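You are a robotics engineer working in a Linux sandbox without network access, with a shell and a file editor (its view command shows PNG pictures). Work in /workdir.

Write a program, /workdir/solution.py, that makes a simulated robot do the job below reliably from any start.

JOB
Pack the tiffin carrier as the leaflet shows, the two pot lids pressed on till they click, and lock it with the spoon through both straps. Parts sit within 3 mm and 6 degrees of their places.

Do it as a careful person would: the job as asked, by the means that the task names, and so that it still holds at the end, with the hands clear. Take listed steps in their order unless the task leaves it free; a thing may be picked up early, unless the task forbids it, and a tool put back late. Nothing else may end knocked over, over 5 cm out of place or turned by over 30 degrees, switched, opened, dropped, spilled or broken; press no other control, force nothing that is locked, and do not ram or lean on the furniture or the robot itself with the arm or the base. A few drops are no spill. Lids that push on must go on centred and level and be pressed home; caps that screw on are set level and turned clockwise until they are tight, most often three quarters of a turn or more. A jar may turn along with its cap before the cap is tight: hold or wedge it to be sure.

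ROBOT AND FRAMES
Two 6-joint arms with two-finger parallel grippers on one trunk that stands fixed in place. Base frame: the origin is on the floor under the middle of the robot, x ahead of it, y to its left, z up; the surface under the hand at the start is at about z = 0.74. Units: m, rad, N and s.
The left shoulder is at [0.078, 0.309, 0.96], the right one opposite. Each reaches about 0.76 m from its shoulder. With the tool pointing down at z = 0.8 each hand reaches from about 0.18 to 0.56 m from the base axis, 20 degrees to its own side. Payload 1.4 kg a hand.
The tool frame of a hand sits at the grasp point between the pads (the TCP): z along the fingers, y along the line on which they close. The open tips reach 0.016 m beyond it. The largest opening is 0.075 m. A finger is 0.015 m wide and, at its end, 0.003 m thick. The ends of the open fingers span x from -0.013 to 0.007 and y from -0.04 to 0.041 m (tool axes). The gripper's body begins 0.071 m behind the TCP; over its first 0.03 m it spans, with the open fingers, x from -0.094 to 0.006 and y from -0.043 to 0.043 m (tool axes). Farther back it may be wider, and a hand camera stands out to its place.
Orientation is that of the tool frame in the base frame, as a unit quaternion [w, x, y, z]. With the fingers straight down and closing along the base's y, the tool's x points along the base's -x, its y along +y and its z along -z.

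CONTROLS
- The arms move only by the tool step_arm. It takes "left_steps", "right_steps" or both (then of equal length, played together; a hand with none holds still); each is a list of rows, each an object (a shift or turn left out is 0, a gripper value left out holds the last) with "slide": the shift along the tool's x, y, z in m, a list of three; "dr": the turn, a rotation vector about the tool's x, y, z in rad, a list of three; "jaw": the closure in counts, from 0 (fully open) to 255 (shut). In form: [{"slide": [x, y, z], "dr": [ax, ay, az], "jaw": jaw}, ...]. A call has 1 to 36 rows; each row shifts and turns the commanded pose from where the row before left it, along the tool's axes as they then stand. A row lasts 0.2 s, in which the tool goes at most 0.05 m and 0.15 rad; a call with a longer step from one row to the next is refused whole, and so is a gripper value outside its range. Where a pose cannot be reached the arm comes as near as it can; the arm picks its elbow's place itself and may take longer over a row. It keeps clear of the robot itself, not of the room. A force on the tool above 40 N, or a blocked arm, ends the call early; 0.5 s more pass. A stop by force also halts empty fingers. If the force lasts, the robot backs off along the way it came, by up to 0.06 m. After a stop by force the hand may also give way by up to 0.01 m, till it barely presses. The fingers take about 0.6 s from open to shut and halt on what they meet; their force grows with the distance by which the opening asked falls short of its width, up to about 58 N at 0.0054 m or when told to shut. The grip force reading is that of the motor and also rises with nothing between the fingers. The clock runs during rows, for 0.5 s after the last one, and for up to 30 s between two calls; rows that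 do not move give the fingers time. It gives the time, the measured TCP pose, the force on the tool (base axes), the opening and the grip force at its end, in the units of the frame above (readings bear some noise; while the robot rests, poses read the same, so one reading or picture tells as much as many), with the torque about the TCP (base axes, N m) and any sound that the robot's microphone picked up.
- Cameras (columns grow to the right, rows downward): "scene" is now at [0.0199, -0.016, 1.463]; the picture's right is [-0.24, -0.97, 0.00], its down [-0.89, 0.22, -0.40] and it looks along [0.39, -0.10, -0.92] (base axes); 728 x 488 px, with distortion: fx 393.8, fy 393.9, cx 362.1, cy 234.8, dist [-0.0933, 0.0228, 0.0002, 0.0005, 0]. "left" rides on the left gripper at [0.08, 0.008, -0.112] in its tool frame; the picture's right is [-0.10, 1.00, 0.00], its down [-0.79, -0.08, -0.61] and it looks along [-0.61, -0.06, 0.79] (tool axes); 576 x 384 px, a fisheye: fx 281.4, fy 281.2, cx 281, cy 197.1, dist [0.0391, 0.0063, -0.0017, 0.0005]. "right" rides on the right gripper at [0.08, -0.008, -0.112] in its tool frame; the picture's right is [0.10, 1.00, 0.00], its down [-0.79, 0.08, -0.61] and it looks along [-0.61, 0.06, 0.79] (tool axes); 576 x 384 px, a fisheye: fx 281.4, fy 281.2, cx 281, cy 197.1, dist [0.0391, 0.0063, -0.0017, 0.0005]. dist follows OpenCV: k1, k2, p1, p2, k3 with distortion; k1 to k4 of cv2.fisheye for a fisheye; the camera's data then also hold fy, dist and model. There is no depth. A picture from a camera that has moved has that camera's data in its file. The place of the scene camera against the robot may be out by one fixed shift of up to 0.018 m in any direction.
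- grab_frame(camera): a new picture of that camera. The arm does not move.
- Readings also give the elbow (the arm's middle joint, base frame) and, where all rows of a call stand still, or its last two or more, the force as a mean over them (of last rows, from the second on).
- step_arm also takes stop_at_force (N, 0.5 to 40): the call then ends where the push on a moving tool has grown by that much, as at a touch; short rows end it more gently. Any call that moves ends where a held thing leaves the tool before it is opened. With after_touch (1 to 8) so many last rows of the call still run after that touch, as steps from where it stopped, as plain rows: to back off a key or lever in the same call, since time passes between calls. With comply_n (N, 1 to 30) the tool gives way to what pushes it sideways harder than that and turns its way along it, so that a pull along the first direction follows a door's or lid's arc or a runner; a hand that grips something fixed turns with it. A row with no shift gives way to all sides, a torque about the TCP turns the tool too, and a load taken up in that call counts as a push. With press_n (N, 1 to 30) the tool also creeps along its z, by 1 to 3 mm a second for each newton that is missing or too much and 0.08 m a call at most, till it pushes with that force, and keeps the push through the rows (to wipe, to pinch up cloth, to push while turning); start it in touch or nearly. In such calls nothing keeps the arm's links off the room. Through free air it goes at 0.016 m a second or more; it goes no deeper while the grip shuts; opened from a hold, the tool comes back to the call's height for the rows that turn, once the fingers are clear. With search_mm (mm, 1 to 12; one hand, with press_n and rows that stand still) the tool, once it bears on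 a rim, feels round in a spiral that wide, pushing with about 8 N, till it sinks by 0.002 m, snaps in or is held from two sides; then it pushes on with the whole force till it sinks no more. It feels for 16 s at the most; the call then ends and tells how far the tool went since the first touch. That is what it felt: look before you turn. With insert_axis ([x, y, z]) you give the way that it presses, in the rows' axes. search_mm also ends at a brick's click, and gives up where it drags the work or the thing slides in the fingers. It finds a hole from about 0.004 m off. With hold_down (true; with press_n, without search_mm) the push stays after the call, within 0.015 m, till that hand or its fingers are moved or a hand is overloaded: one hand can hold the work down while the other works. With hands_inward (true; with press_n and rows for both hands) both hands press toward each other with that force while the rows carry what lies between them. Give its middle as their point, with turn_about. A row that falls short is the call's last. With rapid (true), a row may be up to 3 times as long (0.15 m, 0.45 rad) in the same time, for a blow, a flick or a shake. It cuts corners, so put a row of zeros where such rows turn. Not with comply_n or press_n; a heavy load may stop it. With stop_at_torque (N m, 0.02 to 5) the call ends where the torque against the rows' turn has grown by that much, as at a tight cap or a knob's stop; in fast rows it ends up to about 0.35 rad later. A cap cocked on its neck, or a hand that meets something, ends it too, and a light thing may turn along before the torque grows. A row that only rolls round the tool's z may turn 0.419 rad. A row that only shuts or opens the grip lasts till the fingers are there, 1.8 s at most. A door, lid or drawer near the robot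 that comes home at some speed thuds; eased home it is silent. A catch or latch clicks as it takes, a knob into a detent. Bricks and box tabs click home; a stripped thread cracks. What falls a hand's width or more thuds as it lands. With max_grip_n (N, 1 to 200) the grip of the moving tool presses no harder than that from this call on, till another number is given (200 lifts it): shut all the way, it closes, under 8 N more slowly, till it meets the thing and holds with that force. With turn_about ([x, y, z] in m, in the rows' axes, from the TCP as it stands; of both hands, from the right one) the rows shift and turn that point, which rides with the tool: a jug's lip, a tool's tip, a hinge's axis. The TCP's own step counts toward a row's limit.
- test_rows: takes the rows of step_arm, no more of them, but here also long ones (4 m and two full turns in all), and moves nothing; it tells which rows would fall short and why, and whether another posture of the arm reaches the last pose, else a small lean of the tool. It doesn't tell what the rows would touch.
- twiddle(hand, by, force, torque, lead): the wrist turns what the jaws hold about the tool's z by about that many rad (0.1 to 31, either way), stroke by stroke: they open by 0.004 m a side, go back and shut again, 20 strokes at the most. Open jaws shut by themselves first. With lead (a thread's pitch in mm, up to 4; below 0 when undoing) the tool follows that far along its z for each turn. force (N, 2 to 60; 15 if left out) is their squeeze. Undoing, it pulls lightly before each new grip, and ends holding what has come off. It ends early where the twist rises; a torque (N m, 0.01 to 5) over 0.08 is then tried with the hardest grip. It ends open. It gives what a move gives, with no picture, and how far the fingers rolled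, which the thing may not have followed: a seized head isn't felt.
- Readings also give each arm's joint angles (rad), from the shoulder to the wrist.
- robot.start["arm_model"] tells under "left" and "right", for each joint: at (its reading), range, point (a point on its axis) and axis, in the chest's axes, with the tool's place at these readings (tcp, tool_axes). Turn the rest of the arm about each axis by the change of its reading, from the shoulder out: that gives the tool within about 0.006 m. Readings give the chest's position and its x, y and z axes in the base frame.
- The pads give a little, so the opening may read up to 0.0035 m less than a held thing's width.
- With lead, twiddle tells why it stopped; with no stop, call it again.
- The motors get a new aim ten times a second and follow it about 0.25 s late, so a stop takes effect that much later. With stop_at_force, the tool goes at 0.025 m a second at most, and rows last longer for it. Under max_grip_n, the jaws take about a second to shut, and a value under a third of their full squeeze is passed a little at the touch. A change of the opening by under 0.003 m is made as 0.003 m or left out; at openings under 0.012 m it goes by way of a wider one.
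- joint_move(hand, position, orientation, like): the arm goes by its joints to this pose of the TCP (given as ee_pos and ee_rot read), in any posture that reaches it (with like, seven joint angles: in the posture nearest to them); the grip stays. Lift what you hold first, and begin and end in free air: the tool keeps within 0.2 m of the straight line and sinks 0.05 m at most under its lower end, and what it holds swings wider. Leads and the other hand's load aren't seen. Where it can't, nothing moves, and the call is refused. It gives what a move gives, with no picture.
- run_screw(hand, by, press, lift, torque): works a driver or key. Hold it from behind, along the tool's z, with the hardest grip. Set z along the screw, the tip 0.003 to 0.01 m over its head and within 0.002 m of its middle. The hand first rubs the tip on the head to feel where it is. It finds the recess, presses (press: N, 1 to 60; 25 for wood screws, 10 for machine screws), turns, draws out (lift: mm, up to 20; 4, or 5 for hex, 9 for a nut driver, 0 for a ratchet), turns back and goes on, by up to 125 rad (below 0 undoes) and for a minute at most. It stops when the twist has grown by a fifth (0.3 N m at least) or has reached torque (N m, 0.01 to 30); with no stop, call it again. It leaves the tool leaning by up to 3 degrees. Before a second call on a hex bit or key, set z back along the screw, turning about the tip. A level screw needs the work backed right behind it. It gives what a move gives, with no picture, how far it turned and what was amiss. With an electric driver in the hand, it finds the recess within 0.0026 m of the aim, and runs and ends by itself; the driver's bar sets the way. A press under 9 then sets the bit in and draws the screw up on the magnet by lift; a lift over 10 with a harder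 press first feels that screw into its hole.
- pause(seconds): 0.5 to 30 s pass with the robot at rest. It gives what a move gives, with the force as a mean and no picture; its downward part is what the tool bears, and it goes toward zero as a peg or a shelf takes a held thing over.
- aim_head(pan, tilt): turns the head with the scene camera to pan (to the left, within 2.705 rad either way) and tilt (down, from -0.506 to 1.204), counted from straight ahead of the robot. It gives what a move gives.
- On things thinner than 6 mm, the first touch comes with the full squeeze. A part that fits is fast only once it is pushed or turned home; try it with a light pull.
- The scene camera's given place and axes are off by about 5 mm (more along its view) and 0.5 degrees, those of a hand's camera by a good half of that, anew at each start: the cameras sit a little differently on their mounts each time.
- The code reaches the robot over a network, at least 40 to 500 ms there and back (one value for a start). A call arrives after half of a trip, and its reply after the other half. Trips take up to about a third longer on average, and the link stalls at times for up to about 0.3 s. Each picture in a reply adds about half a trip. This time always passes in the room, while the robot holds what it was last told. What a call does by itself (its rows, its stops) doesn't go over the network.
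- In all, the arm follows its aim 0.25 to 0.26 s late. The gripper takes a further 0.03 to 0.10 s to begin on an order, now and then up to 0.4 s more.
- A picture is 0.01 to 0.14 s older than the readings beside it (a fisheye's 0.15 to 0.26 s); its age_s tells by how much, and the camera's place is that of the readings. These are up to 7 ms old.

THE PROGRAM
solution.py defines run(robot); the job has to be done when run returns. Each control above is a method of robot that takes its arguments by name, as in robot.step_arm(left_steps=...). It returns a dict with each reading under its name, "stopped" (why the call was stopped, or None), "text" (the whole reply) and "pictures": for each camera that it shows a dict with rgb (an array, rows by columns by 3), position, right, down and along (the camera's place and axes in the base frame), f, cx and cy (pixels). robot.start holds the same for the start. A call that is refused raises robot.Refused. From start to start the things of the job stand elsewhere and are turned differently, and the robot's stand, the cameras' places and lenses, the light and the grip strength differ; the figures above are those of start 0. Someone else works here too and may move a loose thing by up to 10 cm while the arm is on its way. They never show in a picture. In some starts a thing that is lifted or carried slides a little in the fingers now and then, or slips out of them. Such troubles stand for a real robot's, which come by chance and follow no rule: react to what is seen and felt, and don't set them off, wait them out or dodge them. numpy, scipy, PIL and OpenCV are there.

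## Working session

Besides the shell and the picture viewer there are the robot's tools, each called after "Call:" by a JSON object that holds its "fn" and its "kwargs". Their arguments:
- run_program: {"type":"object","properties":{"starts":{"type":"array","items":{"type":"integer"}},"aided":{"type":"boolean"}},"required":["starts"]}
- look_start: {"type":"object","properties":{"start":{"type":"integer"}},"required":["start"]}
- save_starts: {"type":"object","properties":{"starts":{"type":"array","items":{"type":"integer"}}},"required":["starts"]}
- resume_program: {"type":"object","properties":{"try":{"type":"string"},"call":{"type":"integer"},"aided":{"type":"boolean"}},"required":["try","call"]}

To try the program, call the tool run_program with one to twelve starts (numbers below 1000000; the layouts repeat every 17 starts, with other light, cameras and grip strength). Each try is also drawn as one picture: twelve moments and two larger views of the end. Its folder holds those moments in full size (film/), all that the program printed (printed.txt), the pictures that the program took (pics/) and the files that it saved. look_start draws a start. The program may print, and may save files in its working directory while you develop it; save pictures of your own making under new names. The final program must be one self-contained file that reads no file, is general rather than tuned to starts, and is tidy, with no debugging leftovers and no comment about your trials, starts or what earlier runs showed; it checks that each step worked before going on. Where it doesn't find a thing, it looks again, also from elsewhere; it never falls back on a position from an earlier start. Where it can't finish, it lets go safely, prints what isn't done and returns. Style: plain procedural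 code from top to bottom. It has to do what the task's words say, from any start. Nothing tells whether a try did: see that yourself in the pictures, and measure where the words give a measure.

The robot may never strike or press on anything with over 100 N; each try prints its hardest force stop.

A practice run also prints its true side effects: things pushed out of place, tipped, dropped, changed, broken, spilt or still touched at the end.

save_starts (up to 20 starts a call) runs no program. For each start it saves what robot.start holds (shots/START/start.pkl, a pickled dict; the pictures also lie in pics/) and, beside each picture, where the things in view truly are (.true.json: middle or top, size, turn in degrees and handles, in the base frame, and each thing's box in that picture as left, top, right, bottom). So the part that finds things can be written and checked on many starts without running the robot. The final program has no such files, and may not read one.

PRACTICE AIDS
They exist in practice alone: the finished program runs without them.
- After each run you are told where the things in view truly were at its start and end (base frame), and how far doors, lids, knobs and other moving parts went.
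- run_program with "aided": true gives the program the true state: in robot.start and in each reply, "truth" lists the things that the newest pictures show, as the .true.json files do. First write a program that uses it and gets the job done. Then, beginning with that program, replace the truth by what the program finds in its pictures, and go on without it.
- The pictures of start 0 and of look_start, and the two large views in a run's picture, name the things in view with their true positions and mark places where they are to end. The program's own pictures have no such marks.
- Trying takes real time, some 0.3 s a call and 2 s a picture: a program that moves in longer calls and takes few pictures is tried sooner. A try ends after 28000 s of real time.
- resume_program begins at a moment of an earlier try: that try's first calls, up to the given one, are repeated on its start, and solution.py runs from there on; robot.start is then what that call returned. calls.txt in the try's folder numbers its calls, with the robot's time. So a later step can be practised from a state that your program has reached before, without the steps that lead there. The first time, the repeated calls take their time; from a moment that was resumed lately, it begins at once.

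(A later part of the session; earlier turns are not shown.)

```bash
cd /workdir; ls; wc -l src/*.py core.py solution.py; cat build.sh; cat solution.py
```

```text
__pycache__
build.sh
core.py
devrun.py
lib0.py
pics
plan6.py
rec.py
resume.json
runs
shots
solution.py
src
start0
tools
view
   185 src/p1_math.py
   251 src/p2_models.py
   521 src/p3_filter.py
   269 src/p4_plan.py
   204 src/p5_move.py
   259 src/p6_find.py
   554 src/p7_work.py
  2243 core.py
    29 solution.py
  4515 total
#!/bin/sh
cd /workdir; cat src/p[0-9]*.py > core.py
import sys
sys.path.insert(0,'/workdir')
from devrun import *
def run(robot):
    out=sys.stdout; sys.stdout=open('trace.txt','w',buffering=1)
    try:
        if robot.start['t']>0.5:
            lay=json.load(open('/workdir/resume.json'))
            q=np.array(robot.start['right_joint angles']); best=None
            for run_,call in lay:
                b,a,t,r=pickle.load(open(f'/workdir/runs/{run_}/ck_{call}.pkl','rb')); d=np.abs(np.delete(q,2)-a['right']['q']).max()
                if best is None or d<best[0]: best=(d,run_,call)
            d,run_,call=best; print('resume',best)
            load(f'/workdir/runs/{run_}/ck_{call}.pkl'); robot=hook(robot,first=call)
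            try:
                c=cargo_of('right')
                if c:
                    try: C.put(robot,'right',c[0],arms['right']['way'])
                    except Trouble as e: print('Mishap',e); free_hands(robot)
                if not packed('spoon'): pack(robot)
                free_hands(robot)
            except Trouble as e: print('Mishap: gave up',e); give_up(robot)
        else:
            robot=hook(robot); C.run(robot)
        C.look(robot,'scene')
    except Exception: traceback.print_exc(file=sys.stdout)
    sys.stdout.close(); sys.stdout=out
    L=open('trace.txt').read().split('\n')
    print('\n'.join([l[:130] for l in L if l.startswith('Mishap')][:5]+[l[:100] for l in L if l.startswith(('Stopped','The carrier'))]+[l[:100] for l in L[-2:]]))
```

```bash
cd /workdir; cat src/p1_math.py src/p2_models.py
```

```text
"""Pack a tiffin carrier with two soft arms.

The leaflet's order: frame, rice tier, inner lid, curry tier, inner lid, chapati tier, inner lid,
empty tier, two pots, their lids, top lid, handle, spoon.

One Kalman filter holds the pose of every part and the errors of the arms and cameras; each picture
updates it by fitting the parts' outlines. Grasps and paths are searched against a model of the
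hands. Poses are 4x4 matrices in metres; the shapes of parts and hands are given in millimetres.
"""
import contextlib
import itertools

import cv2
import numpy as np
from scipy.ndimage import binary_erosion
from scipy.sparse.csgraph import dijkstra
from scipy.spatial import ConvexHull
from scipy.spatial.distance import cdist
from scipy.spatial.transform import Rotation

MM = 0.001
DEG = np.pi / 180
TABLE, STAND_TOP, STAND_FRONT = 0.74, 0.86, 0.16
HANDS = ('left', 'right')
SIDE = {'left': 1, 'right': -1}
OTHER = {'left': 'right', 'right': 'left'}
rng = np.random.default_rng(0)


class Trouble(Exception):
    """A step that did not work out."""


# ---------------------------------------------------------------- poses

def shift(x=0.0, y=0.0, z=0.0):
    x, y, z = np.broadcast_arrays(x, y, z)
    T = np.zeros(x.shape + (4, 4)) + np.eye(4)
    T[..., 0, 3], T[..., 1, 3], T[..., 2, 3] = x, y, z
    return T


def turn(axis, angle):
    i, j = {'x': (1, 2), 'y': (2, 0), 'z': (0, 1)}[axis]
    T = np.zeros(np.shape(angle) + (4, 4)) + np.eye(4)
    T[..., i, i] = T[..., j, j] = np.cos(angle)
    T[..., j, i] = np.sin(angle)
    T[..., i, j] = -np.sin(angle)
    return T


def inverse(T):
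    out = np.zeros_like(T)
    out[..., :3, :3] = np.swapaxes(T[..., :3, :3], -1, -2)
    out[..., :3, 3] = -(out[..., :3, :3] @ T[..., :3, 3:])[..., 0]
    out[..., 3, 3] = 1
    return out


def apply(T, points):
    return points @ np.swapaxes(T[..., :3, :3], -1, -2) + T[..., None, :3, 3]


def to_pose(six):
    T = shift(*six[:3])
    T[:3, :3] = cv2.Rodrigues(np.array(six[3:], float))[0]
    return T


def to_six(T):
    return np.concatenate([T[..., :3, 3], Rotation.from_matrix(T[..., :3, :3]).as_rotvec()], -1)


def adjoint(T):
    """Carries a small motion (shift, turn) from the axes of T to the axes that T is given in."""
    A = np.zeros((6, 6))
    A[:3, :3] = A[3:, 3:] = T[:3, :3]
    A[:3, 3:] = np.cross(T[:3, 3], T[:3, :3].T).T
    return A


def heading(T):
    return np.arctan2(T[..., 1, 0], T[..., 0, 0])


def tilt(T):
    return np.arccos(np.clip(T[..., 2, 2], -1, 1))


def upright(T):
    return shift(*T[:3, 3]) @ turn('z', heading(T))


def wrap(angle, period=2 * np.pi):
    return (angle + period / 2) % period - period / 2


def unit(v):
    return v / (np.linalg.norm(v, axis=-1, keepdims=True) + 1e-12)


def spread(sideways, up, tilt_deg, yaw_deg):
    return np.array([sideways * MM, sideways * MM, up * MM, tilt_deg * DEG, tilt_deg * DEG, yaw_deg * DEG])


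def grid(*axes):
    return [g.ravel() for g in np.meshgrid(*axes, indexing='ij')]


# ---------------------------------------------------------------- the arms' geometry

DOWN = np.diag([-1.0, 1.0, -1.0, 1.0])
SHOULDER = {hand: shift(0.06, 0.3 * side, 0.96) for hand, side in SIDE.items()}
UPPER, FORE, CRANK, WRIST = 0.264, np.hypot(0.245, 0.06), np.arctan2(0.06, 0.245), 0.074
TOOL = shift(-0.044, 0, -0.1663) @ DOWN
PINCH = shift(z=0.009)
MOUNT = {'left': to_pose([0.08, 0.008, -0.112, -0.4967, -0.5478, 1.6014]),
         'right': to_pose([0.08, -0.008, -0.112, -0.5337, -0.4841, 1.4151])}
LOWEST = np.array([-2.0, -1.2, CRANK + 0.35, -1.535, 0.035, -2.059])
HIGHEST = np.array([2.0, 2.05, 3.05, 1.535, 3.106, 2.059])
LINK_MASSES = [(1, 1.3, (0, 0, 0.132)), (2, 1.0, (0.13, 0, 0.05)), (3, 0.45, (0, 0, -0.05)),
               (4, 0.35, (0, 0, -0.03)), (5, 0.75, (-0.02, 0, -0.08))]


def links(hand, q):
    """The frames of the six joints and of the tool, for one or many sets of joint angles."""
    side, square = SIDE[hand], np.pi / 2
    q = np.moveaxis(q, -1, 0)
    steps = [SHOULDER[hand] @ turn('z', -side * q[0]),
             shift(0.02) @ turn('y', q[1]),
             shift(z=UPPER) @ turn('y', q[2] - square),
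             shift(0.245, 0, 0.06) @ turn('y', q[3] - square),
             shift(z=-WRIST) @ turn('x', side * (q[4] - square)),
             turn('z', side * q[5]), TOOL]
    return list(itertools.accumulate(steps, np.matmul))


def joint_twists(hand, frames):
    """The motion (shift at the origin, turn) that each joint gives the tool, one row a joint."""
    signs = np.array([-SIDE[hand], 1, 1, 1, SIDE[hand], SIDE[hand]])[:, None]
    axes = signs * np.stack([F[..., :3, i] for F, i in zip(frames, (2, 1, 1, 1, 0, 2))], -2)
    points = np.stack([F[..., :3, 3] for F in frames[:6]], -2)
    return np.concatenate([np.cross(points, axes), axes], -1)


def torques(twists, point, force):
    wrench = np.concatenate([np.broadcast_to(force, point.shape), np.cross(point, force)], -1)
    return (twists @ wrench[..., None])[..., 0]


def own_weight(frames, twists):
    total = 0
    for link, mass, middle in LINK_MASSES:
        point = apply(frames[link], np.array([middle]))[..., 0, :]
        total = total + torques(twists, point, (0, 0, -9.81 * mass)) * (np.arange(6) <= link)
    return total


def joints_for(hand, T):
    """Joint angles that give the tool's pose; out of reach, the elbow is left straight."""
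    side = SIDE[hand]
    wrist = inverse(SHOULDER[hand]) @ T @ inverse(TOOL)
    swing = np.arctan2(wrist[..., 1, 3], wrist[..., 0, 3])
    local = turn('z', -swing) @ wrist
    along = -local[..., :3, 2]
    aside = np.arcsin(np.clip(along[..., 1], -1, 1))
    pitch = np.arctan2(along[..., 0], along[..., 2]) % (2 * np.pi)
    out = local[..., 0, 3] - 0.02 - WRIST * np.sin(pitch)
    up = local[..., 2, 3] - WRIST * np.cos(pitch)
    bend = np.arccos(np.clip((out ** 2 + up ** 2 - UPPER ** 2 - FORE ** 2) / (2 * UPPER * FORE), -1, 1))
    lift = np.arctan2(out, up) - np.arctan2(FORE * np.sin(bend), UPPER + FORE * np.cos(bend))
    roll = heading(turn('x', -aside) @ turn('y', np.pi - pitch) @ local)
    return np.stack([-side * swing, lift, bend + CRANK, pitch - lift - bend - CRANK,
                     np.pi / 2 + side * aside, side * roll], -1)


def joint_room(q):
    return np.minimum(q - LOWEST, HIGHEST - q).min(-1)


def pointing(yaw, lean):
    """The tool leaning from straight down toward the heading yaw, its closing line level."""
    return turn('z', yaw) @ turn('y', -lean) @ DOWN


# ---------------------------------------------------------------- shapes
# An outline is a list of edge samples, one row each: place, tangent, normal of the face that it
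# bounds, the way out of that face, the colour (r, g, b) by which the face exceeds what lies beyond
# it (zeros: unknown), whether it shows only as a silhouette (-1: never as one), whether it has to be
# there, and the pixels by which blur moves it outward.

STEEL, DARK, ANY = (1, 0, 0), (-0.45, -0.55, -0.7), (0, 0, 0)
RED, GREEN = (1.4, -1.0, -0.2), (-0.4, 1.7, -1.1)
STEEL_HUE = (0.4, 0.19)
UP = np.array([0.0, 0.0, 1.0])


def edge(place, tangent, face, outward, colour, silhouette=False, needed=True, blur=0.0):
    columns = [np.broadcast_to(c, place.shape) for c in (place * MM, tangent, face, outward, colour)]
    return np.hstack(columns + [np.tile([silhouette, needed, blur], (len(place), 1))])


def spokes(count):
    angle = (np.arange(count) + 0.5) * 2 * np.pi / count
    return np.c_[np.cos(angle), np.sin(angle), 0 * angle]


def circle_edge(radius, z, colour, y=0, hole=False, **flags):
    out = spokes(int(np.clip(2 * radius, 20, 80)))
    return edge(out * radius + (0, y, z), np.cross(UP, out), UP, -out if hole else out, colour, **flags)


def foot_edge(radius, z, colour, **flags):
    out = spokes(int(np.clip(2 * radius, 20, 80)))
    return edge(out * radius + (0, 0, z), np.cross(UP, out), out, -UP, colour, **flags)


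def flank_edges(radius, heights, colour, **flags):
    """The two sides of an upright cylinder, wherever it is seen from."""
    out = np.repeat(spokes(36), len(heights), 0)
    place = out * radius + np.tile(heights, 36)[:, None] * UP
    before, after = apply(turn('z', -5 * DEG), out), apply(turn('z', 5 * DEG), out)
    return np.vstack([edge(place, UP, a, b, colour, True, **flags) for a, b in ((before, after), (after, before))])


def line_edge(start, end, count, face, outward, colour, **flags):
    start, end = np.array(start, float), np.array(end, float)
    place = start + (np.arange(count)[:, None] + 0.5) / count * (end - start)
    return edge(place, unit(end - start), face, unit(np.array(outward, float)), colour, **flags)


def polygon_edges(corners, z, colour, gap, **flags):
    """A level face: corners counter-clockwise for its outline, clockwise for a hole in it."""
    parts = []
    for a, b in zip(corners, corners[1:]):
        count = max(1, round(np.hypot(b[0] - a[0], b[1] - a[1]) / gap))
        parts.append(line_edge((*a, z), (*b, z), count, UP, (b[1] - a[1], a[0] - b[0], 0), colour, **flags))
    return np.vstack(parts)


def plate_edges(top, thickness):
    """A plate with the given top face, before a background of any brightness; its sides lie in shade."""
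    far, near = top.copy(), top.copy()
    far[:, 12:16], near[:, 15] = (0, 0, 0, 1), -1
    foot = moved(far, shift(z=-thickness * MM))
    foot[:, 6:9], foot[:, 9:12], foot[:, 16] = top[:, 9:12], -UP, 0
    return np.vstack([far, near, foot])


def moved(edges, T):
    out = edges.copy()
    out[:, :3] = apply(T, edges[:, :3])
    out[:, 3:12] = (edges[:, 3:12].reshape(-1, 3) @ T[:3, :3].T).reshape(-1, 9)
    return out


def both_ends(edges):
    return np.vstack([edges, moved(edges, turn('z', np.pi))])


def both_sides(edges):
    return np.vstack([edges, moved(edges, np.diag([1.0, -1.0, 1.0, 1.0]))])


def ring_points(radius, heights, gap=9):
    out = spokes(max(8, int(2 * np.pi * radius / gap)))
    return np.vstack([out * radius + (0, 0, z) for z in heights]) * MM


def block_points(xs, ys, zs):
    return np.column_stack(grid(xs, ys, zs)) * MM


def disc_points(radii, z):
    return np.vstack([ring_points(radius, (z,), 6) for radius in radii])


def tier_shape(hue, empty=False):
    lug = polygon_edges([(57.5, 9.85), (65.9, 9.85), (65.9, 12.3), (57.5, 12.3)], 48, STEEL, 1.7, needed=False, blur=0.5)
    return dict(edges=[circle_edge(55.75, 50.7, STEEL, blur=0.73), both_ends(both_sides(lug)),
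                       foot_edge(56.1, 5, ANY, needed=False)],
                walls=[(55, 2, 50)], discs=[(55, 3 if empty else 30)], radius=67, height=51,
                points=[ring_points(56, (51, 28), 7), block_points((-65, 65), (-11, 11), (47,))], girth=60,
                hold=(0, 55.2, 42), around=range(-60, 61, 12), facings=(0, 180), thickness=4, spare=8,
                mass=0.15 if empty else 0.3, period=np.pi, patch=disc_points((8, 16, 24, 32), 30), hue=hue)


def frame_shape():
    strap, slant = [], (0, 0.82, 0.57)
    for x, face in ((62, (1, 0, 0)), (59, (-1, 0, 0))):
        side = line_edge((x, 8, 15), (x, 8, 218), 24, face, (0, 1, 0), ANY, silhouette=True, needed=False)
        flat = line_edge((x, 8, 15), (x, 8, 218), 24, (0, 1, 0), face, ANY, silhouette=True, needed=False)
        bevel = line_edge((x, 8, 220), (x, 2.5, 228), 3, face, slant, ANY, silhouette=True, needed=False)
        slot = [line_edge((x, 5.5, 211), (x, 5.5, 215.5), 2, face, (0, -1, 0), ANY, needed=False),
                line_edge((x, 0, 216), (x, 5, 216), 2, face, -UP, ANY, needed=False)]
        strap += [both_ends(both_sides(part)) for part in (side, flat, bevel, *slot)]
    tip = [line_edge((x, 8, 220), (x, 2.5, 228), 5, slant, (out, 0, 0), STEEL, blur=0.3) for x, out in ((62, 1), (59, -1))]
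    tip += [line_edge((59.5, 8, 220), (61.5, 8, 220), 3, slant, (0, 0.57, -0.82), STEEL),
            line_edge((59.5, -2.5, 228), (61.5, -2.5, 228), 3, slant, (0, -0.57, 0.82), ANY)]
    heights = np.r_[np.arange(12, 222, 11), 225]
    return dict(edges=[circle_edge(61.8, 3.3, STEEL, blur=0.23)] + strap, tips=both_ends(both_sides(np.vstack(tip))),
                discs=[(56, 8)], radius=62, height=228,
                boxes=[((59.3, -7.5, 3), (61.7, 7.5, 221)), ((-61.7, -7.5, 3), (-59.3, 7.5, 221))],
                points=[ring_points(60, (6,)), block_points((-60.5, 60.5), (-8, 8), heights)],
                girth=62, hold=(60.5, 0, 185), facings=(90, -90), thickness=4, spare=8.5, mass=0.25, period=np.pi,
                patch=disc_points((20, 40), 3))


def inner_lid_shape():
    return dict(edges=[circle_edge(52.2, 2.4, STEEL, blur=-0.15), circle_edge(8.9, 13.1, DARK, silhouette=True, blur=-0.35),
                       flank_edges(8.9, (5, 8.5, 12), DARK, blur=-0.15), foot_edge(9.1, 2, DARK, blur=-0.1)],
                walls=[(7.3, 2, 14.5)], discs=[(51, 1.5), (7.3, 14.5)], radius=52, height=15,
                points=[ring_points(50, (2,), 20), ring_points(8, (14,))],
                girth=52, hold=(0, 0, 12), thickness=18, spare=8, mass=0.04, patch=disc_points((30, 42), 2))


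def top_lid_shape():
    return dict(edges=[circle_edge(56.1, 8.7, STEEL, blur=0.1), circle_edge(19.2, 20.3, ANY, needed=False),
                       flank_edges(19.2, (13, 17), ANY, needed=False)],
                walls=[(18.8, 9, 20.5)], discs=[(56, 8), (18.8, 20.5)], radius=57, height=21,
                points=[ring_points(56, (9,), 15), ring_points(19.5, (21,))],
                girth=57, hold=(0, 0, 18.5), thickness=38, spare=7, mass=0.08, patch=disc_points((35, 45), 9))


def cup_shape(radius, height, edges, hue, hold, mass):
    return dict(edges=edges, walls=[(radius - 0.7, 0.5, height - 0.5)], discs=[(radius - 0.7, height - 0.5)],
                radius=radius, height=height, points=[ring_points(radius, (height,), 7), block_points([0], [0], [height])],
                girth=radius, hold=(0, 0, hold), thickness=2 * radius, spare=5, mass=mass, grip=32,
                patch=disc_points((6, 12), height), hue=hue, pure=True)


def pot_shape(colour, hue):
    """The glossy wall mirrors what is around it; only the rim has the pot's colour for sure."""
    rim = circle_edge(20.3, 26, colour)
    edges = [circle_edge(20.3, 26, colour, silhouette=True), foot_edge(20.3, 26, colour, needed=False),
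             flank_edges(19.95, range(4, 25, 4), colour, needed=False)]
    return dict(cup_shape(20.3, 26, edges, hue, 22, 0.035), aloft=np.vstack([rim, moved(rim, turn('z', np.pi / 40))]))


def pot_lid_shape(colour, hue):
    edges = [circle_edge(22.6, 11, colour, silhouette=True), flank_edges(22.7, (2, 5.5, 9), colour, needed=False),
             foot_edge(22.6, 0, colour, needed=False), foot_edge(22.7, 10.8, colour, needed=False)]
    return dict(cup_shape(22.8, 11, edges, hue, 10, 0.006), sure=0.47)


def handle_shape():
    lying = shift(z=41 * MM) @ turn('y', np.pi / 2)
    plate = polygon_edges([(0, -15), (69, -15), (69, 15), (0, 15)], 3.4, STEEL, 5, blur=0.1)
    slot = polygon_edges([(57.7, -9), (57.7, 9), (63.2, 9), (63.2, -9), (57.7, -9)], 3.3, STEEL, 5, needed=False)
    bar = [moved(flank_edges(7.5, np.linspace(-30, 30, 9), DARK, needed=False), lying),
           both_ends(moved(circle_edge(7.5, 35, DARK, silhouette=True, needed=False), lying))]
    return dict(edges=[both_ends(plate), both_ends(slot), *bar],
                aloft=np.vstack([both_ends(plate_edges(plate, 3.2)), both_ends(slot * (np.arange(18) != 12)), *bar]),
                boxes=[((-68, -14, 0.5), (68, 14, 2.3)), ((-34, -6, 35), (34, 6, 47))], radius=71, height=49,
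                points=[block_points(np.linspace(-69, 69, 11), (-15, 15), (3,)),
                        block_points(np.linspace(-35, 35, 7), (-5, 5), (47,))],
                girth=18, hold=(0, 0, 39), rolls=range(-24, 25, 12), thickness=15, spare=8, mass=0.08, period=np.pi, sure=0.68,
                patch=block_points((-52, -48, -44, 44, 48, 52), (-10, -5, 0, 5, 10), (3,)))


def spoon_shape():
    angle = np.linspace(-160, 160, 25) * DEG
    bowl = list(zip(71.5 + 21 * np.cos(angle), 14 * np.sin(angle)))
    shaft = [(50, 4), (-85, 4), (-92.5, 2), (-92.5, -2), (-85, -4), (50, -4)]
    bowl, shaft = polygon_edges(bowl, 6, STEEL, 5, blur=0.1), polygon_edges(shaft, 6, STEEL, 4, blur=0.3)
    return dict(edges=[bowl, shaft], aloft=np.vstack([bowl * (np.arange(18) != 12), plate_edges(shaft, 2.5)]),
                boxes=[((-90, -3, 4), (55, 3, 5.3)), ((57, -9, 3), (86, 9, 5.3))], radius=93, height=6,
                points=[block_points(np.linspace(-92, 92, 15), (0,), (6,)), block_points((71,), (-14, 14), (6,))],
                girth=14, hold=(72, 0, -1), facings=(0, 180), rolls=range(-8, 9, 4), bad_roll=4, thickness=28, spare=7,
                mass=0.025, period=2 * np.pi,
                creep=np.array([0.3 * MM, 0.05 * MM, 0.3 * MM, 0.3 * DEG, 0.6 * DEG, 0.08 * DEG]),
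                raised=10, unsteady=spread(0, 5, 1.2, 0), nose=-90, tap=1.9, sure=0.8, patch=block_points(range(60, 85, 4), (-6, -3, 0, 3, 6), (6,)))


def finger_edges(hand):
    """The outline of the open fingers, as the hand's own camera sees it."""
    outer_path = [(7, 11), (7, -11), (7, -16), (7, -34), (7, -51), (7, -54), (7, -60)]
    inner_path = [(-9, 12), (-14, 7), (-20, 0), (-34, -15), (-48, -26)]
    parts = []
    for side, (outer, inner, tip) in zip((SIDE[hand], -SIDE[hand]), FINGER_OUTLINE):
        for path, ys, outward in ((outer_path, outer, side), (inner_path, inner, -side)):
            corners = [np.array((x, side * y, z)) for (x, z), y in zip(path, ys)]
            parts += [line_edge(a, b, int(abs(a[2] - b[2]) / 3), (1, 0, 0), (0, outward, 0), DARK)
                      for a, b in zip(corners, corners[1:])]
        parts.append(line_edge((5, side * 39, tip), (5, side * 37.5, tip), 2, (1, 0, 0), UP, DARK))
    return np.vstack(parts)


FINGER_OUTLINE = [((40.4, 44.2, 45.7, 53.4, 60.2, 60.3, 60.4), (37.9, 38.0, 38.0, 39.0, 40.4), 16.3),
                  ((40.3, 44.2, 45.8, 53.4, 60.5, 62.0, 62.2), (38.1, 38.1, 38.2, 39.3, 41.1), 16.3)]
TIERS = ('rice tier', 'curry tier', 'chapati tier', 'empty tier')
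INNER_LIDS = ('inner lid 1', 'inner lid 2', 'inner lid 3')
SHAPES = {'frame': frame_shape(), 'top lid': top_lid_shape(), 'handle': handle_shape(), 'spoon': spoon_shape(),
          'red pot': pot_shape(RED, (1.47, 0.39)), 'green pot': pot_shape(GREEN, (0.71, 0.84)),
          'red lid': pot_lid_shape(RED, (1.52, 0.23)), 'green lid': pot_lid_shape(GREEN, (0.35, 0.72)),
          'rice tier': tier_shape((0.58, 0.3)), 'curry tier': tier_shape((1.9, 1.33)),
          'chapati tier': tier_shape((1.1, 0.66)), 'empty tier': tier_shape(STEEL_HUE, empty=True),
          **{name: inner_lid_shape() for name in INNER_LIDS}}
SHAPES = {name: dict(shape, edges=np.vstack(shape['edges']), points=np.vstack(shape['points']))
          for name, shape in SHAPES.items()}


def convex(corners):
    """A convex piece: its bounding planes, and points along its edges."""
    corners = np.array(corners, float)
    planes = np.unique(ConvexHull(corners).equations.round(6), axis=0)
    between = np.array([a + (b - a) * f for a, b in itertools.combinations(corners, 2) for f in (0.33, 0.67)])
    return dict(planes=planes, corners=corners, outline=np.vstack([corners, between]))


def finger_pieces(side):
    sections = [(16, -6, 2.5), (-12, -31, 7), (-30, -53, 15), (-45, -92, 22), (-68, -96, 27)]
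    return [convex([(x * MM, side * y * MM, z * MM) for z, back, thick in pair for x in (back, 7) for y in (0, thick)])
            for pair in zip(sections, sections[1:])]


FINGERS = {side: finger_pieces(side) for side in (1, -1)}
PALM = convex(block_points((-96, 7), (-43, 43), (-84, -60)))


def hand_pieces(width):
    """The convex pieces of a gripper, each with its shift along the closing line."""
    return [(PALM, 0.0)] + [(piece, side * width / 2) for side in FINGERS for piece in FINGERS[side]]


def arm_rods(hand, frames):
    """The rest of an arm as rods with round ends: their starts, their ends and their radii."""
    eye = 8 * SIDE[hand]
    rods = [(1, (0, 0, 0), (0, 0, 264), 45), (2, (0, 0, 0), (40, 0, 55), 45), (2, (40, 0, 55), (245, 0, 60), 38),
            (3, (0, 0, 0), (62, 0, -74), 36), (3, (45, 0, -74), (68, 0, -74), 41),
            (6, (-44, 0, -90), (-44, 0, -180), 30), (6, (-82, 0, -88), (-60, 0, -88), 19),
            (6, (-15, 0, -118), (80, eye, -118), 5), (6, (87, eye, -118), (88, eye, -118), 18)]
    ends = np.stack([apply(frames[link], np.array([a, b]) * MM) for link, a, b, _ in rods], -3)
    return ends[..., 0, :], ends[..., 1, :], np.array([rod[3] for rod in rods]) * MM
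```

```bash
cd /workdir; sed -n 1,290p src/p3_filter.py
```

```text
# ---------------------------------------------------------------- what is known, and how well
# The filter's state: for each arm the error of its base, its joints' offsets, their bending under
# weight, their present play and the error of its camera's mount; the scene camera's error; and
# for each part a correction of its pose on whatever carries it (table, hand or frame).

BLOCKS = [(hand, item) for hand in SIDE for item in ('base', 'offset', 'bend', 'play', 'mount')] + ['scene', *SHAPES]
AT = {key: slice(6 * i, 6 * i + 6) for i, key in enumerate(BLOCKS)}
SIZE = 6 * len(BLOCKS)
BENDING = np.array([0, 0.1, 0.2, 1, 1, 1])
PLAY = np.array([3, 2, 2, 3.5, 4, 4]) * 1e-3
belief, arms, things = {}, {}, {}


def forget(key, sigma):
    belief['x'][AT[key]] = 0
    belief['P'][AT[key], :] = belief['P'][:, AT[key]] = 0
    doubt(key, sigma)


def doubt(key, sigma, axes=np.eye(4)):
    root = adjoint(axes) * sigma
    belief['P'][AT[key], AT[key]] += root @ root.T


def begin_belief():
    belief.update(x=np.zeros(SIZE), P=np.zeros((SIZE, SIZE)))
    things.clear()
    for hand in SIDE:
        doubt((hand, 'base'), spread(7, 5, 1.2, 1.2))
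        doubt((hand, 'offset'), np.array([15, 20, 20, 35, 35, 35]) * 1e-3)
        doubt((hand, 'bend'), 0.012)
        belief['x'][AT[hand, 'bend']] = 0.01
        doubt((hand, 'play'), PLAY)
        doubt((hand, 'mount'), spread(1.7, 3.7, 0.27, 0.27))
    doubt('scene', spread(11, 13, 0.6, 0.6))


def loosen_play(hand, travel):
    """Joints that have moved may now lie anywhere in their play."""
    at, keep = AT[hand, 'play'], 0.99 * np.exp(-np.abs(travel) / 0.03)
    belief['x'][at] *= keep
    belief['P'][at, :] *= keep[:, None]
    belief['P'][:, at] *= keep
    doubt((hand, 'play'), PLAY * np.sqrt(1 - keep ** 2))


def set_thing(name, carrier, T, sigma):
    """Enters a part at the pose T on its carrier: 'table', a hand, or another part."""
    things[name] = dict(carrier=carrier, pose=T)
    forget(name, sigma)


def set_turned(name, T):
    """Gives a part new axes, at the pose T in its old ones."""
    at, back = AT[name], adjoint(inverse(T))
    things[name]['pose'] = things[name]['pose'] @ to_pose(belief['x'][at]) @ T
    belief['x'][at] = 0
    belief['P'][at, :] = back @ belief['P'][at, :]
    belief['P'][:, at] = belief['P'][:, at] @ back.T
    for thing in things.values():
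        if thing['carrier'] == name:
            thing['pose'] = inverse(T) @ thing['pose']


def base_error(hand):
    return SHOULDER[hand] @ to_pose(belief['x'][AT[hand, 'base']]) @ inverse(SHOULDER[hand])


def load_torques(hand, frames, twists):
    """The joint torques of what the hand carries and of the push that it exerts."""
    point = apply(frames[6], arms[hand]['load_at'][None])[..., 0, :]
    return torques(twists, point, arms[hand]['load'])


def joint_errors(hand, q):
    """True minus read joint angles, and the torques that bend the joints."""
    frames = links(hand, q)
    twists = joint_twists(hand, frames)
    bending = BENDING * (own_weight(frames, twists) + load_torques(hand, frames, twists))
    x = belief['x']
    return x[AT[hand, 'offset']] + x[AT[hand, 'play']] + x[AT[hand, 'bend']] * bending, bending


def readings_for(hand, T):
    """The joint readings at which the tool truly has the pose T."""
    q = joints_for(hand, inverse(base_error(hand)) @ T)
    return q - joint_errors(hand, q)[0]


def true_links(hand, q):
    base = base_error(hand)
    return [base @ F for F in links(hand, q + joint_errors(hand, q)[0])]


def located(name):
    """The pose of a hand, a part or the table, and how it moves with the filter's state."""
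    J = np.zeros((6, SIZE))
    if name == 'table':
        return shift(z=TABLE), J
    if name in SIDE:
        frames = true_links(name, arms[name]['q'])
        twists = joint_twists(name, frames).T
        J[:, AT[name, 'base']] = adjoint(SHOULDER[name])
        J[:, AT[name, 'offset']] = J[:, AT[name, 'play']] = twists
        J[:, AT[name, 'bend']] = twists * joint_errors(name, arms[name]['q'])[1]
        return frames[6], J
    return carried(located(things[name]['carrier']), things[name]['pose'], name)


def carried(carrier, pose, key):
    T = carrier[0] @ pose @ to_pose(belief['x'][AT[key]])
    J = carrier[1].copy()
    J[:, AT[key]] += adjoint(T)
    return T, J


def pose_of(name):
    return located(name)[0]


def relative(name, reference):
    return inverse(pose_of(reference)) @ pose_of(name)


def uncertainty(name, reference):
    """Standard deviations of a part's pose against another, in the part's own axes."""
    T, J = located(name)
    J = adjoint(inverse(T)) @ (J - located(reference)[1])
    return np.sqrt(np.abs(np.diag(J @ belief['P'] @ J.T)))


def standing(name, sideways, yaw_deg):
    """The doubt about a part that stands on the table; the spoon may lie on its rest or beside it."""
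    return spread(sideways, 0.2, 0.1, yaw_deg) + SHAPES[name].get('unsteady', 0)


def lay_flat(name):
    """Tells the filter that a part stands level on the table."""
    T, J = located(name)
    J = (adjoint(inverse(T)) @ J)[2:5]
    level = shift(z=TABLE - T[2, 3]) @ upright(T)
    gain = belief['P'] @ J.T @ np.linalg.inv(J @ belief['P'] @ J.T + np.diag(standing(name, 0, 0)[2:5] ** 2))
    belief['x'] += gain @ to_six(inverse(T) @ level)[2:5]
    belief['P'] -= gain @ J @ belief['P']


# ---------------------------------------------------------------- pictures

def prepare(picture, camera):
    picture = dict(picture, camera=camera)
    picture['image'] = cv2.GaussianBlur(picture['rgb'].astype(np.float32), (0, 0), 0.8)
    picture['given'] = shift(*picture['position'])
    axes = np.column_stack([picture['right'], picture['down'], picture['along']])
    picture['given'][:3, :3] = Rotation.from_matrix(axes).as_matrix()
    return picture


def camera_located(picture):
    if picture['camera'] == 'scene':
        return carried((np.eye(4), np.zeros((6, SIZE))), picture['given'], 'scene')
    hand = picture['camera']
    return carried(located(hand), MOUNT[hand], (hand, 'mount'))


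def project(picture, X):
    k = picture['dist']
    if picture['model'] == 'fisheye':
        r = np.hypot(X[..., 0], X[..., 1]) + 1e-12
        t = np.arctan2(r, X[..., 2])
        scale = t * np.polyval([k[3], k[2], k[1], k[0], 1], np.minimum(t * t, 2.5)) / r
        x, y = X[..., 0] * scale, X[..., 1] * scale
    else:
        a, b = np.moveaxis(X[..., :2] / np.maximum(X[..., 2:], 1e-3), -1, 0)
        r2 = a * a + b * b
        scale = np.polyval([k[4], k[1], k[0], 1], r2)
        x = a * scale + 2 * k[2] * a * b + k[3] * (r2 + 2 * a * a)
        y = b * scale + k[2] * (r2 + 2 * b * b) + 2 * k[3] * a * b
    return np.stack([picture['f'] * x + picture['cx'], picture['fy'] * y + picture['cy']], -1)


def sample(image, uv):
    return cv2.remap(image, np.clip(uv, -9, 9999).astype(np.float32), None, cv2.INTER_LINEAR)


def open_view(picture):
    """Pixels that show the room: inside the lens's circle and clear of the camera's own hand."""
    rows, columns = picture['rgb'].shape[:2]
    clear = np.zeros((rows, columns), np.uint8)
    clear[3:-3, 3:-3] = 1
    hand = picture['camera']
    if hand in SIDE:
        v, u = np.indices(clear.shape)
        clear[np.hypot(u - picture['cx'], v - picture['cy']) > 1.06 * picture['f']] = 0
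        if picture.get('fingers'):
            return clear
        eye = inverse(MOUNT[hand] @ to_pose(belief['x'][AT[hand, 'mount']]))
        for piece, aside in hand_pieces(arms[hand]['width']):
            uv = project(picture, apply(eye @ shift(y=aside), piece['outline']))
            cv2.fillConvexPoly(clear, cv2.convexHull(uv.round().astype(np.int32)), 0)
    return cv2.erode(clear, np.ones((5, 5), np.uint8))


def crosses_convex(planes, start, ends):
    """Which of the lines from start to the ends pass through a convex piece."""
    a, b = planes[:, :3] @ start + planes[:, 3], ends @ planes[:, :3].T + planes[:, 3]
    at = a / (a - b + 1e-12)
    enters = np.where(a > 0, np.where(b > 0, 2, at), 0).max(1)
    leaves = np.where((a <= 0) & (b > 0), at, 1).min(1)
    return enters < leaves


def crosses_shape(shape, start, ends):
    start, ends = start / MM, ends / MM
    way, hit = ends - start, np.zeros(len(ends), bool)
    for radius, z in shape.get('discs', ()):
        t = (z - start[2]) / (way[:, 2] + 1e-9)
        hit |= (t > 0) & (t < 1) & (np.linalg.norm(start[:2] + t[:, None] * way[:, :2], axis=1) < radius)
    for radius, low, high in shape.get('walls', ()):
        a, b = (way[:, :2] ** 2).sum(1) + 1e-9, way[:, :2] @ start[:2]
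        root = b * b - a * (start[:2] @ start[:2] - radius ** 2)
        for t in (-b + np.sqrt(np.abs(root)) * np.array([[-1], [1]])) / a:
            z = start[2] + t * way[:, 2]
            hit |= (root > 0) & (t > 0) & (t < 1) & (z > low) & (z < high)
    for low, high in shape.get('boxes', ()):
        hit |= crosses_convex(np.c_[np.vstack([-np.eye(3), np.eye(3)]), np.r_[low, np.negative(high)]], start, ends)
    return hit


def rod_distance(points, starts, ends):
    """Distances from points (..., n, 3) to rods (..., m, 3), as (..., n, m)."""
    way = (ends - starts)[..., None, :, :]
    to = points[..., :, None, :] - starts[..., None, :, :]
    t = np.clip((to * way).sum(-1) / ((way * way).sum(-1) + 1e-12), 0, 1)
    return np.linalg.norm(to - t[..., None] * way, axis=-1)


def blockers(camera):
    """Everything that can stand in a camera's view, with its present pose."""
    parts = {name: inverse(pose_of(name)) for name in things}
    hands = [(hand, true_links(hand, arms[hand]['q'])) for hand in SIDE if hand != camera]
    return parts, hands


def behind_stand(points, eye):
    """How deep points lie in the strip that the robot's stand hides from an eye."""
    front = STAND_FRONT + 0.008
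    slope = np.maximum(front - eye[..., 0], 0) / np.maximum(eye[..., 2] - STAND_TOP, 0.005)
    return np.where(points[..., 2] < STAND_TOP, front + slope * (STAND_TOP - points[..., 2]) - points[..., 0], -1)


def hidden(points, eye, in_view):
    ends = points + unit(eye - points) * 1.5 * MM
    hit = behind_stand(points, eye) > 0
    middle = points.mean(0, keepdims=True)
    extent = np.linalg.norm(points - middle, axis=1).max()
    for name, back in in_view[0].items():
        shape, local = SHAPES[name], apply(back, np.vstack([eye, middle]))
        if rod_distance(UP[None] * shape['height'] * MM / 2, local[:1], local[1:]) < extent + 0.14:
            hit |= crosses_shape(shape, local[0], apply(back, ends))
    for hand, frames in in_view[1]:
        for piece, aside in hand_pieces(arms[hand]['width']):
            back = inverse(frames[6] @ shift(y=aside))
            hit |= crosses_convex(piece['planes'] - (0, 0, 0, 2 * MM), apply(back, eye[None])[0], apply(back, ends))
        starts, stops, radii = arm_rods(hand, frames)
        balls = (starts + np.linspace(0, 1, 8)[:, None, None] * (stops - starts)).reshape(-1, 3)
        hit |= (rod_distance(balls, eye[None], ends) < np.tile(radii, 8)[:, None] + 3 * MM).any(0)
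    return hit


def outline_of(name, camera=None):
    """The edges to look for; of the closed carrier's straps, the watching hand sees only the bright tips well."""
    if name == 'frame' and camera == 'left' and packed('handle'):
        return SHAPES[name]['tips']
    on_table = name not in things or things[name]['carrier'] == 'table'
    return SHAPES[name]['edges' if on_table or 'aloft' not in SHAPES[name] else 'aloft']


def facing(edges, T):
    """The edge samples that a camera can see on a lone part whose pose in it is T."""
    view = unit(inverse(T)[:3, 3] - edges[:, :3])
    return ((edges[:, 6:9] * view).sum(1) > 0) & (edges[:, 15] * (edges[:, 9:12] * view).sum(1) <= 0)


def in_picture(picture, edges, T):
    """Pixels and outward normals of edge samples, and their shift by a small motion of the part."""
    X = apply(T, edges[:, :3])
    uv = project(picture, X)
    slope = np.stack([project(picture, X + 1e-5 * axis) - uv for axis in np.eye(3)], -1) / 1e-5
    tangent, outward = [(slope @ (edges[:, i:i + 3] @ T[:3, :3].T)[..., None])[..., 0] for i in (3, 9)]
    normal = unit(tangent[:, ::-1] * (1, -1))
```

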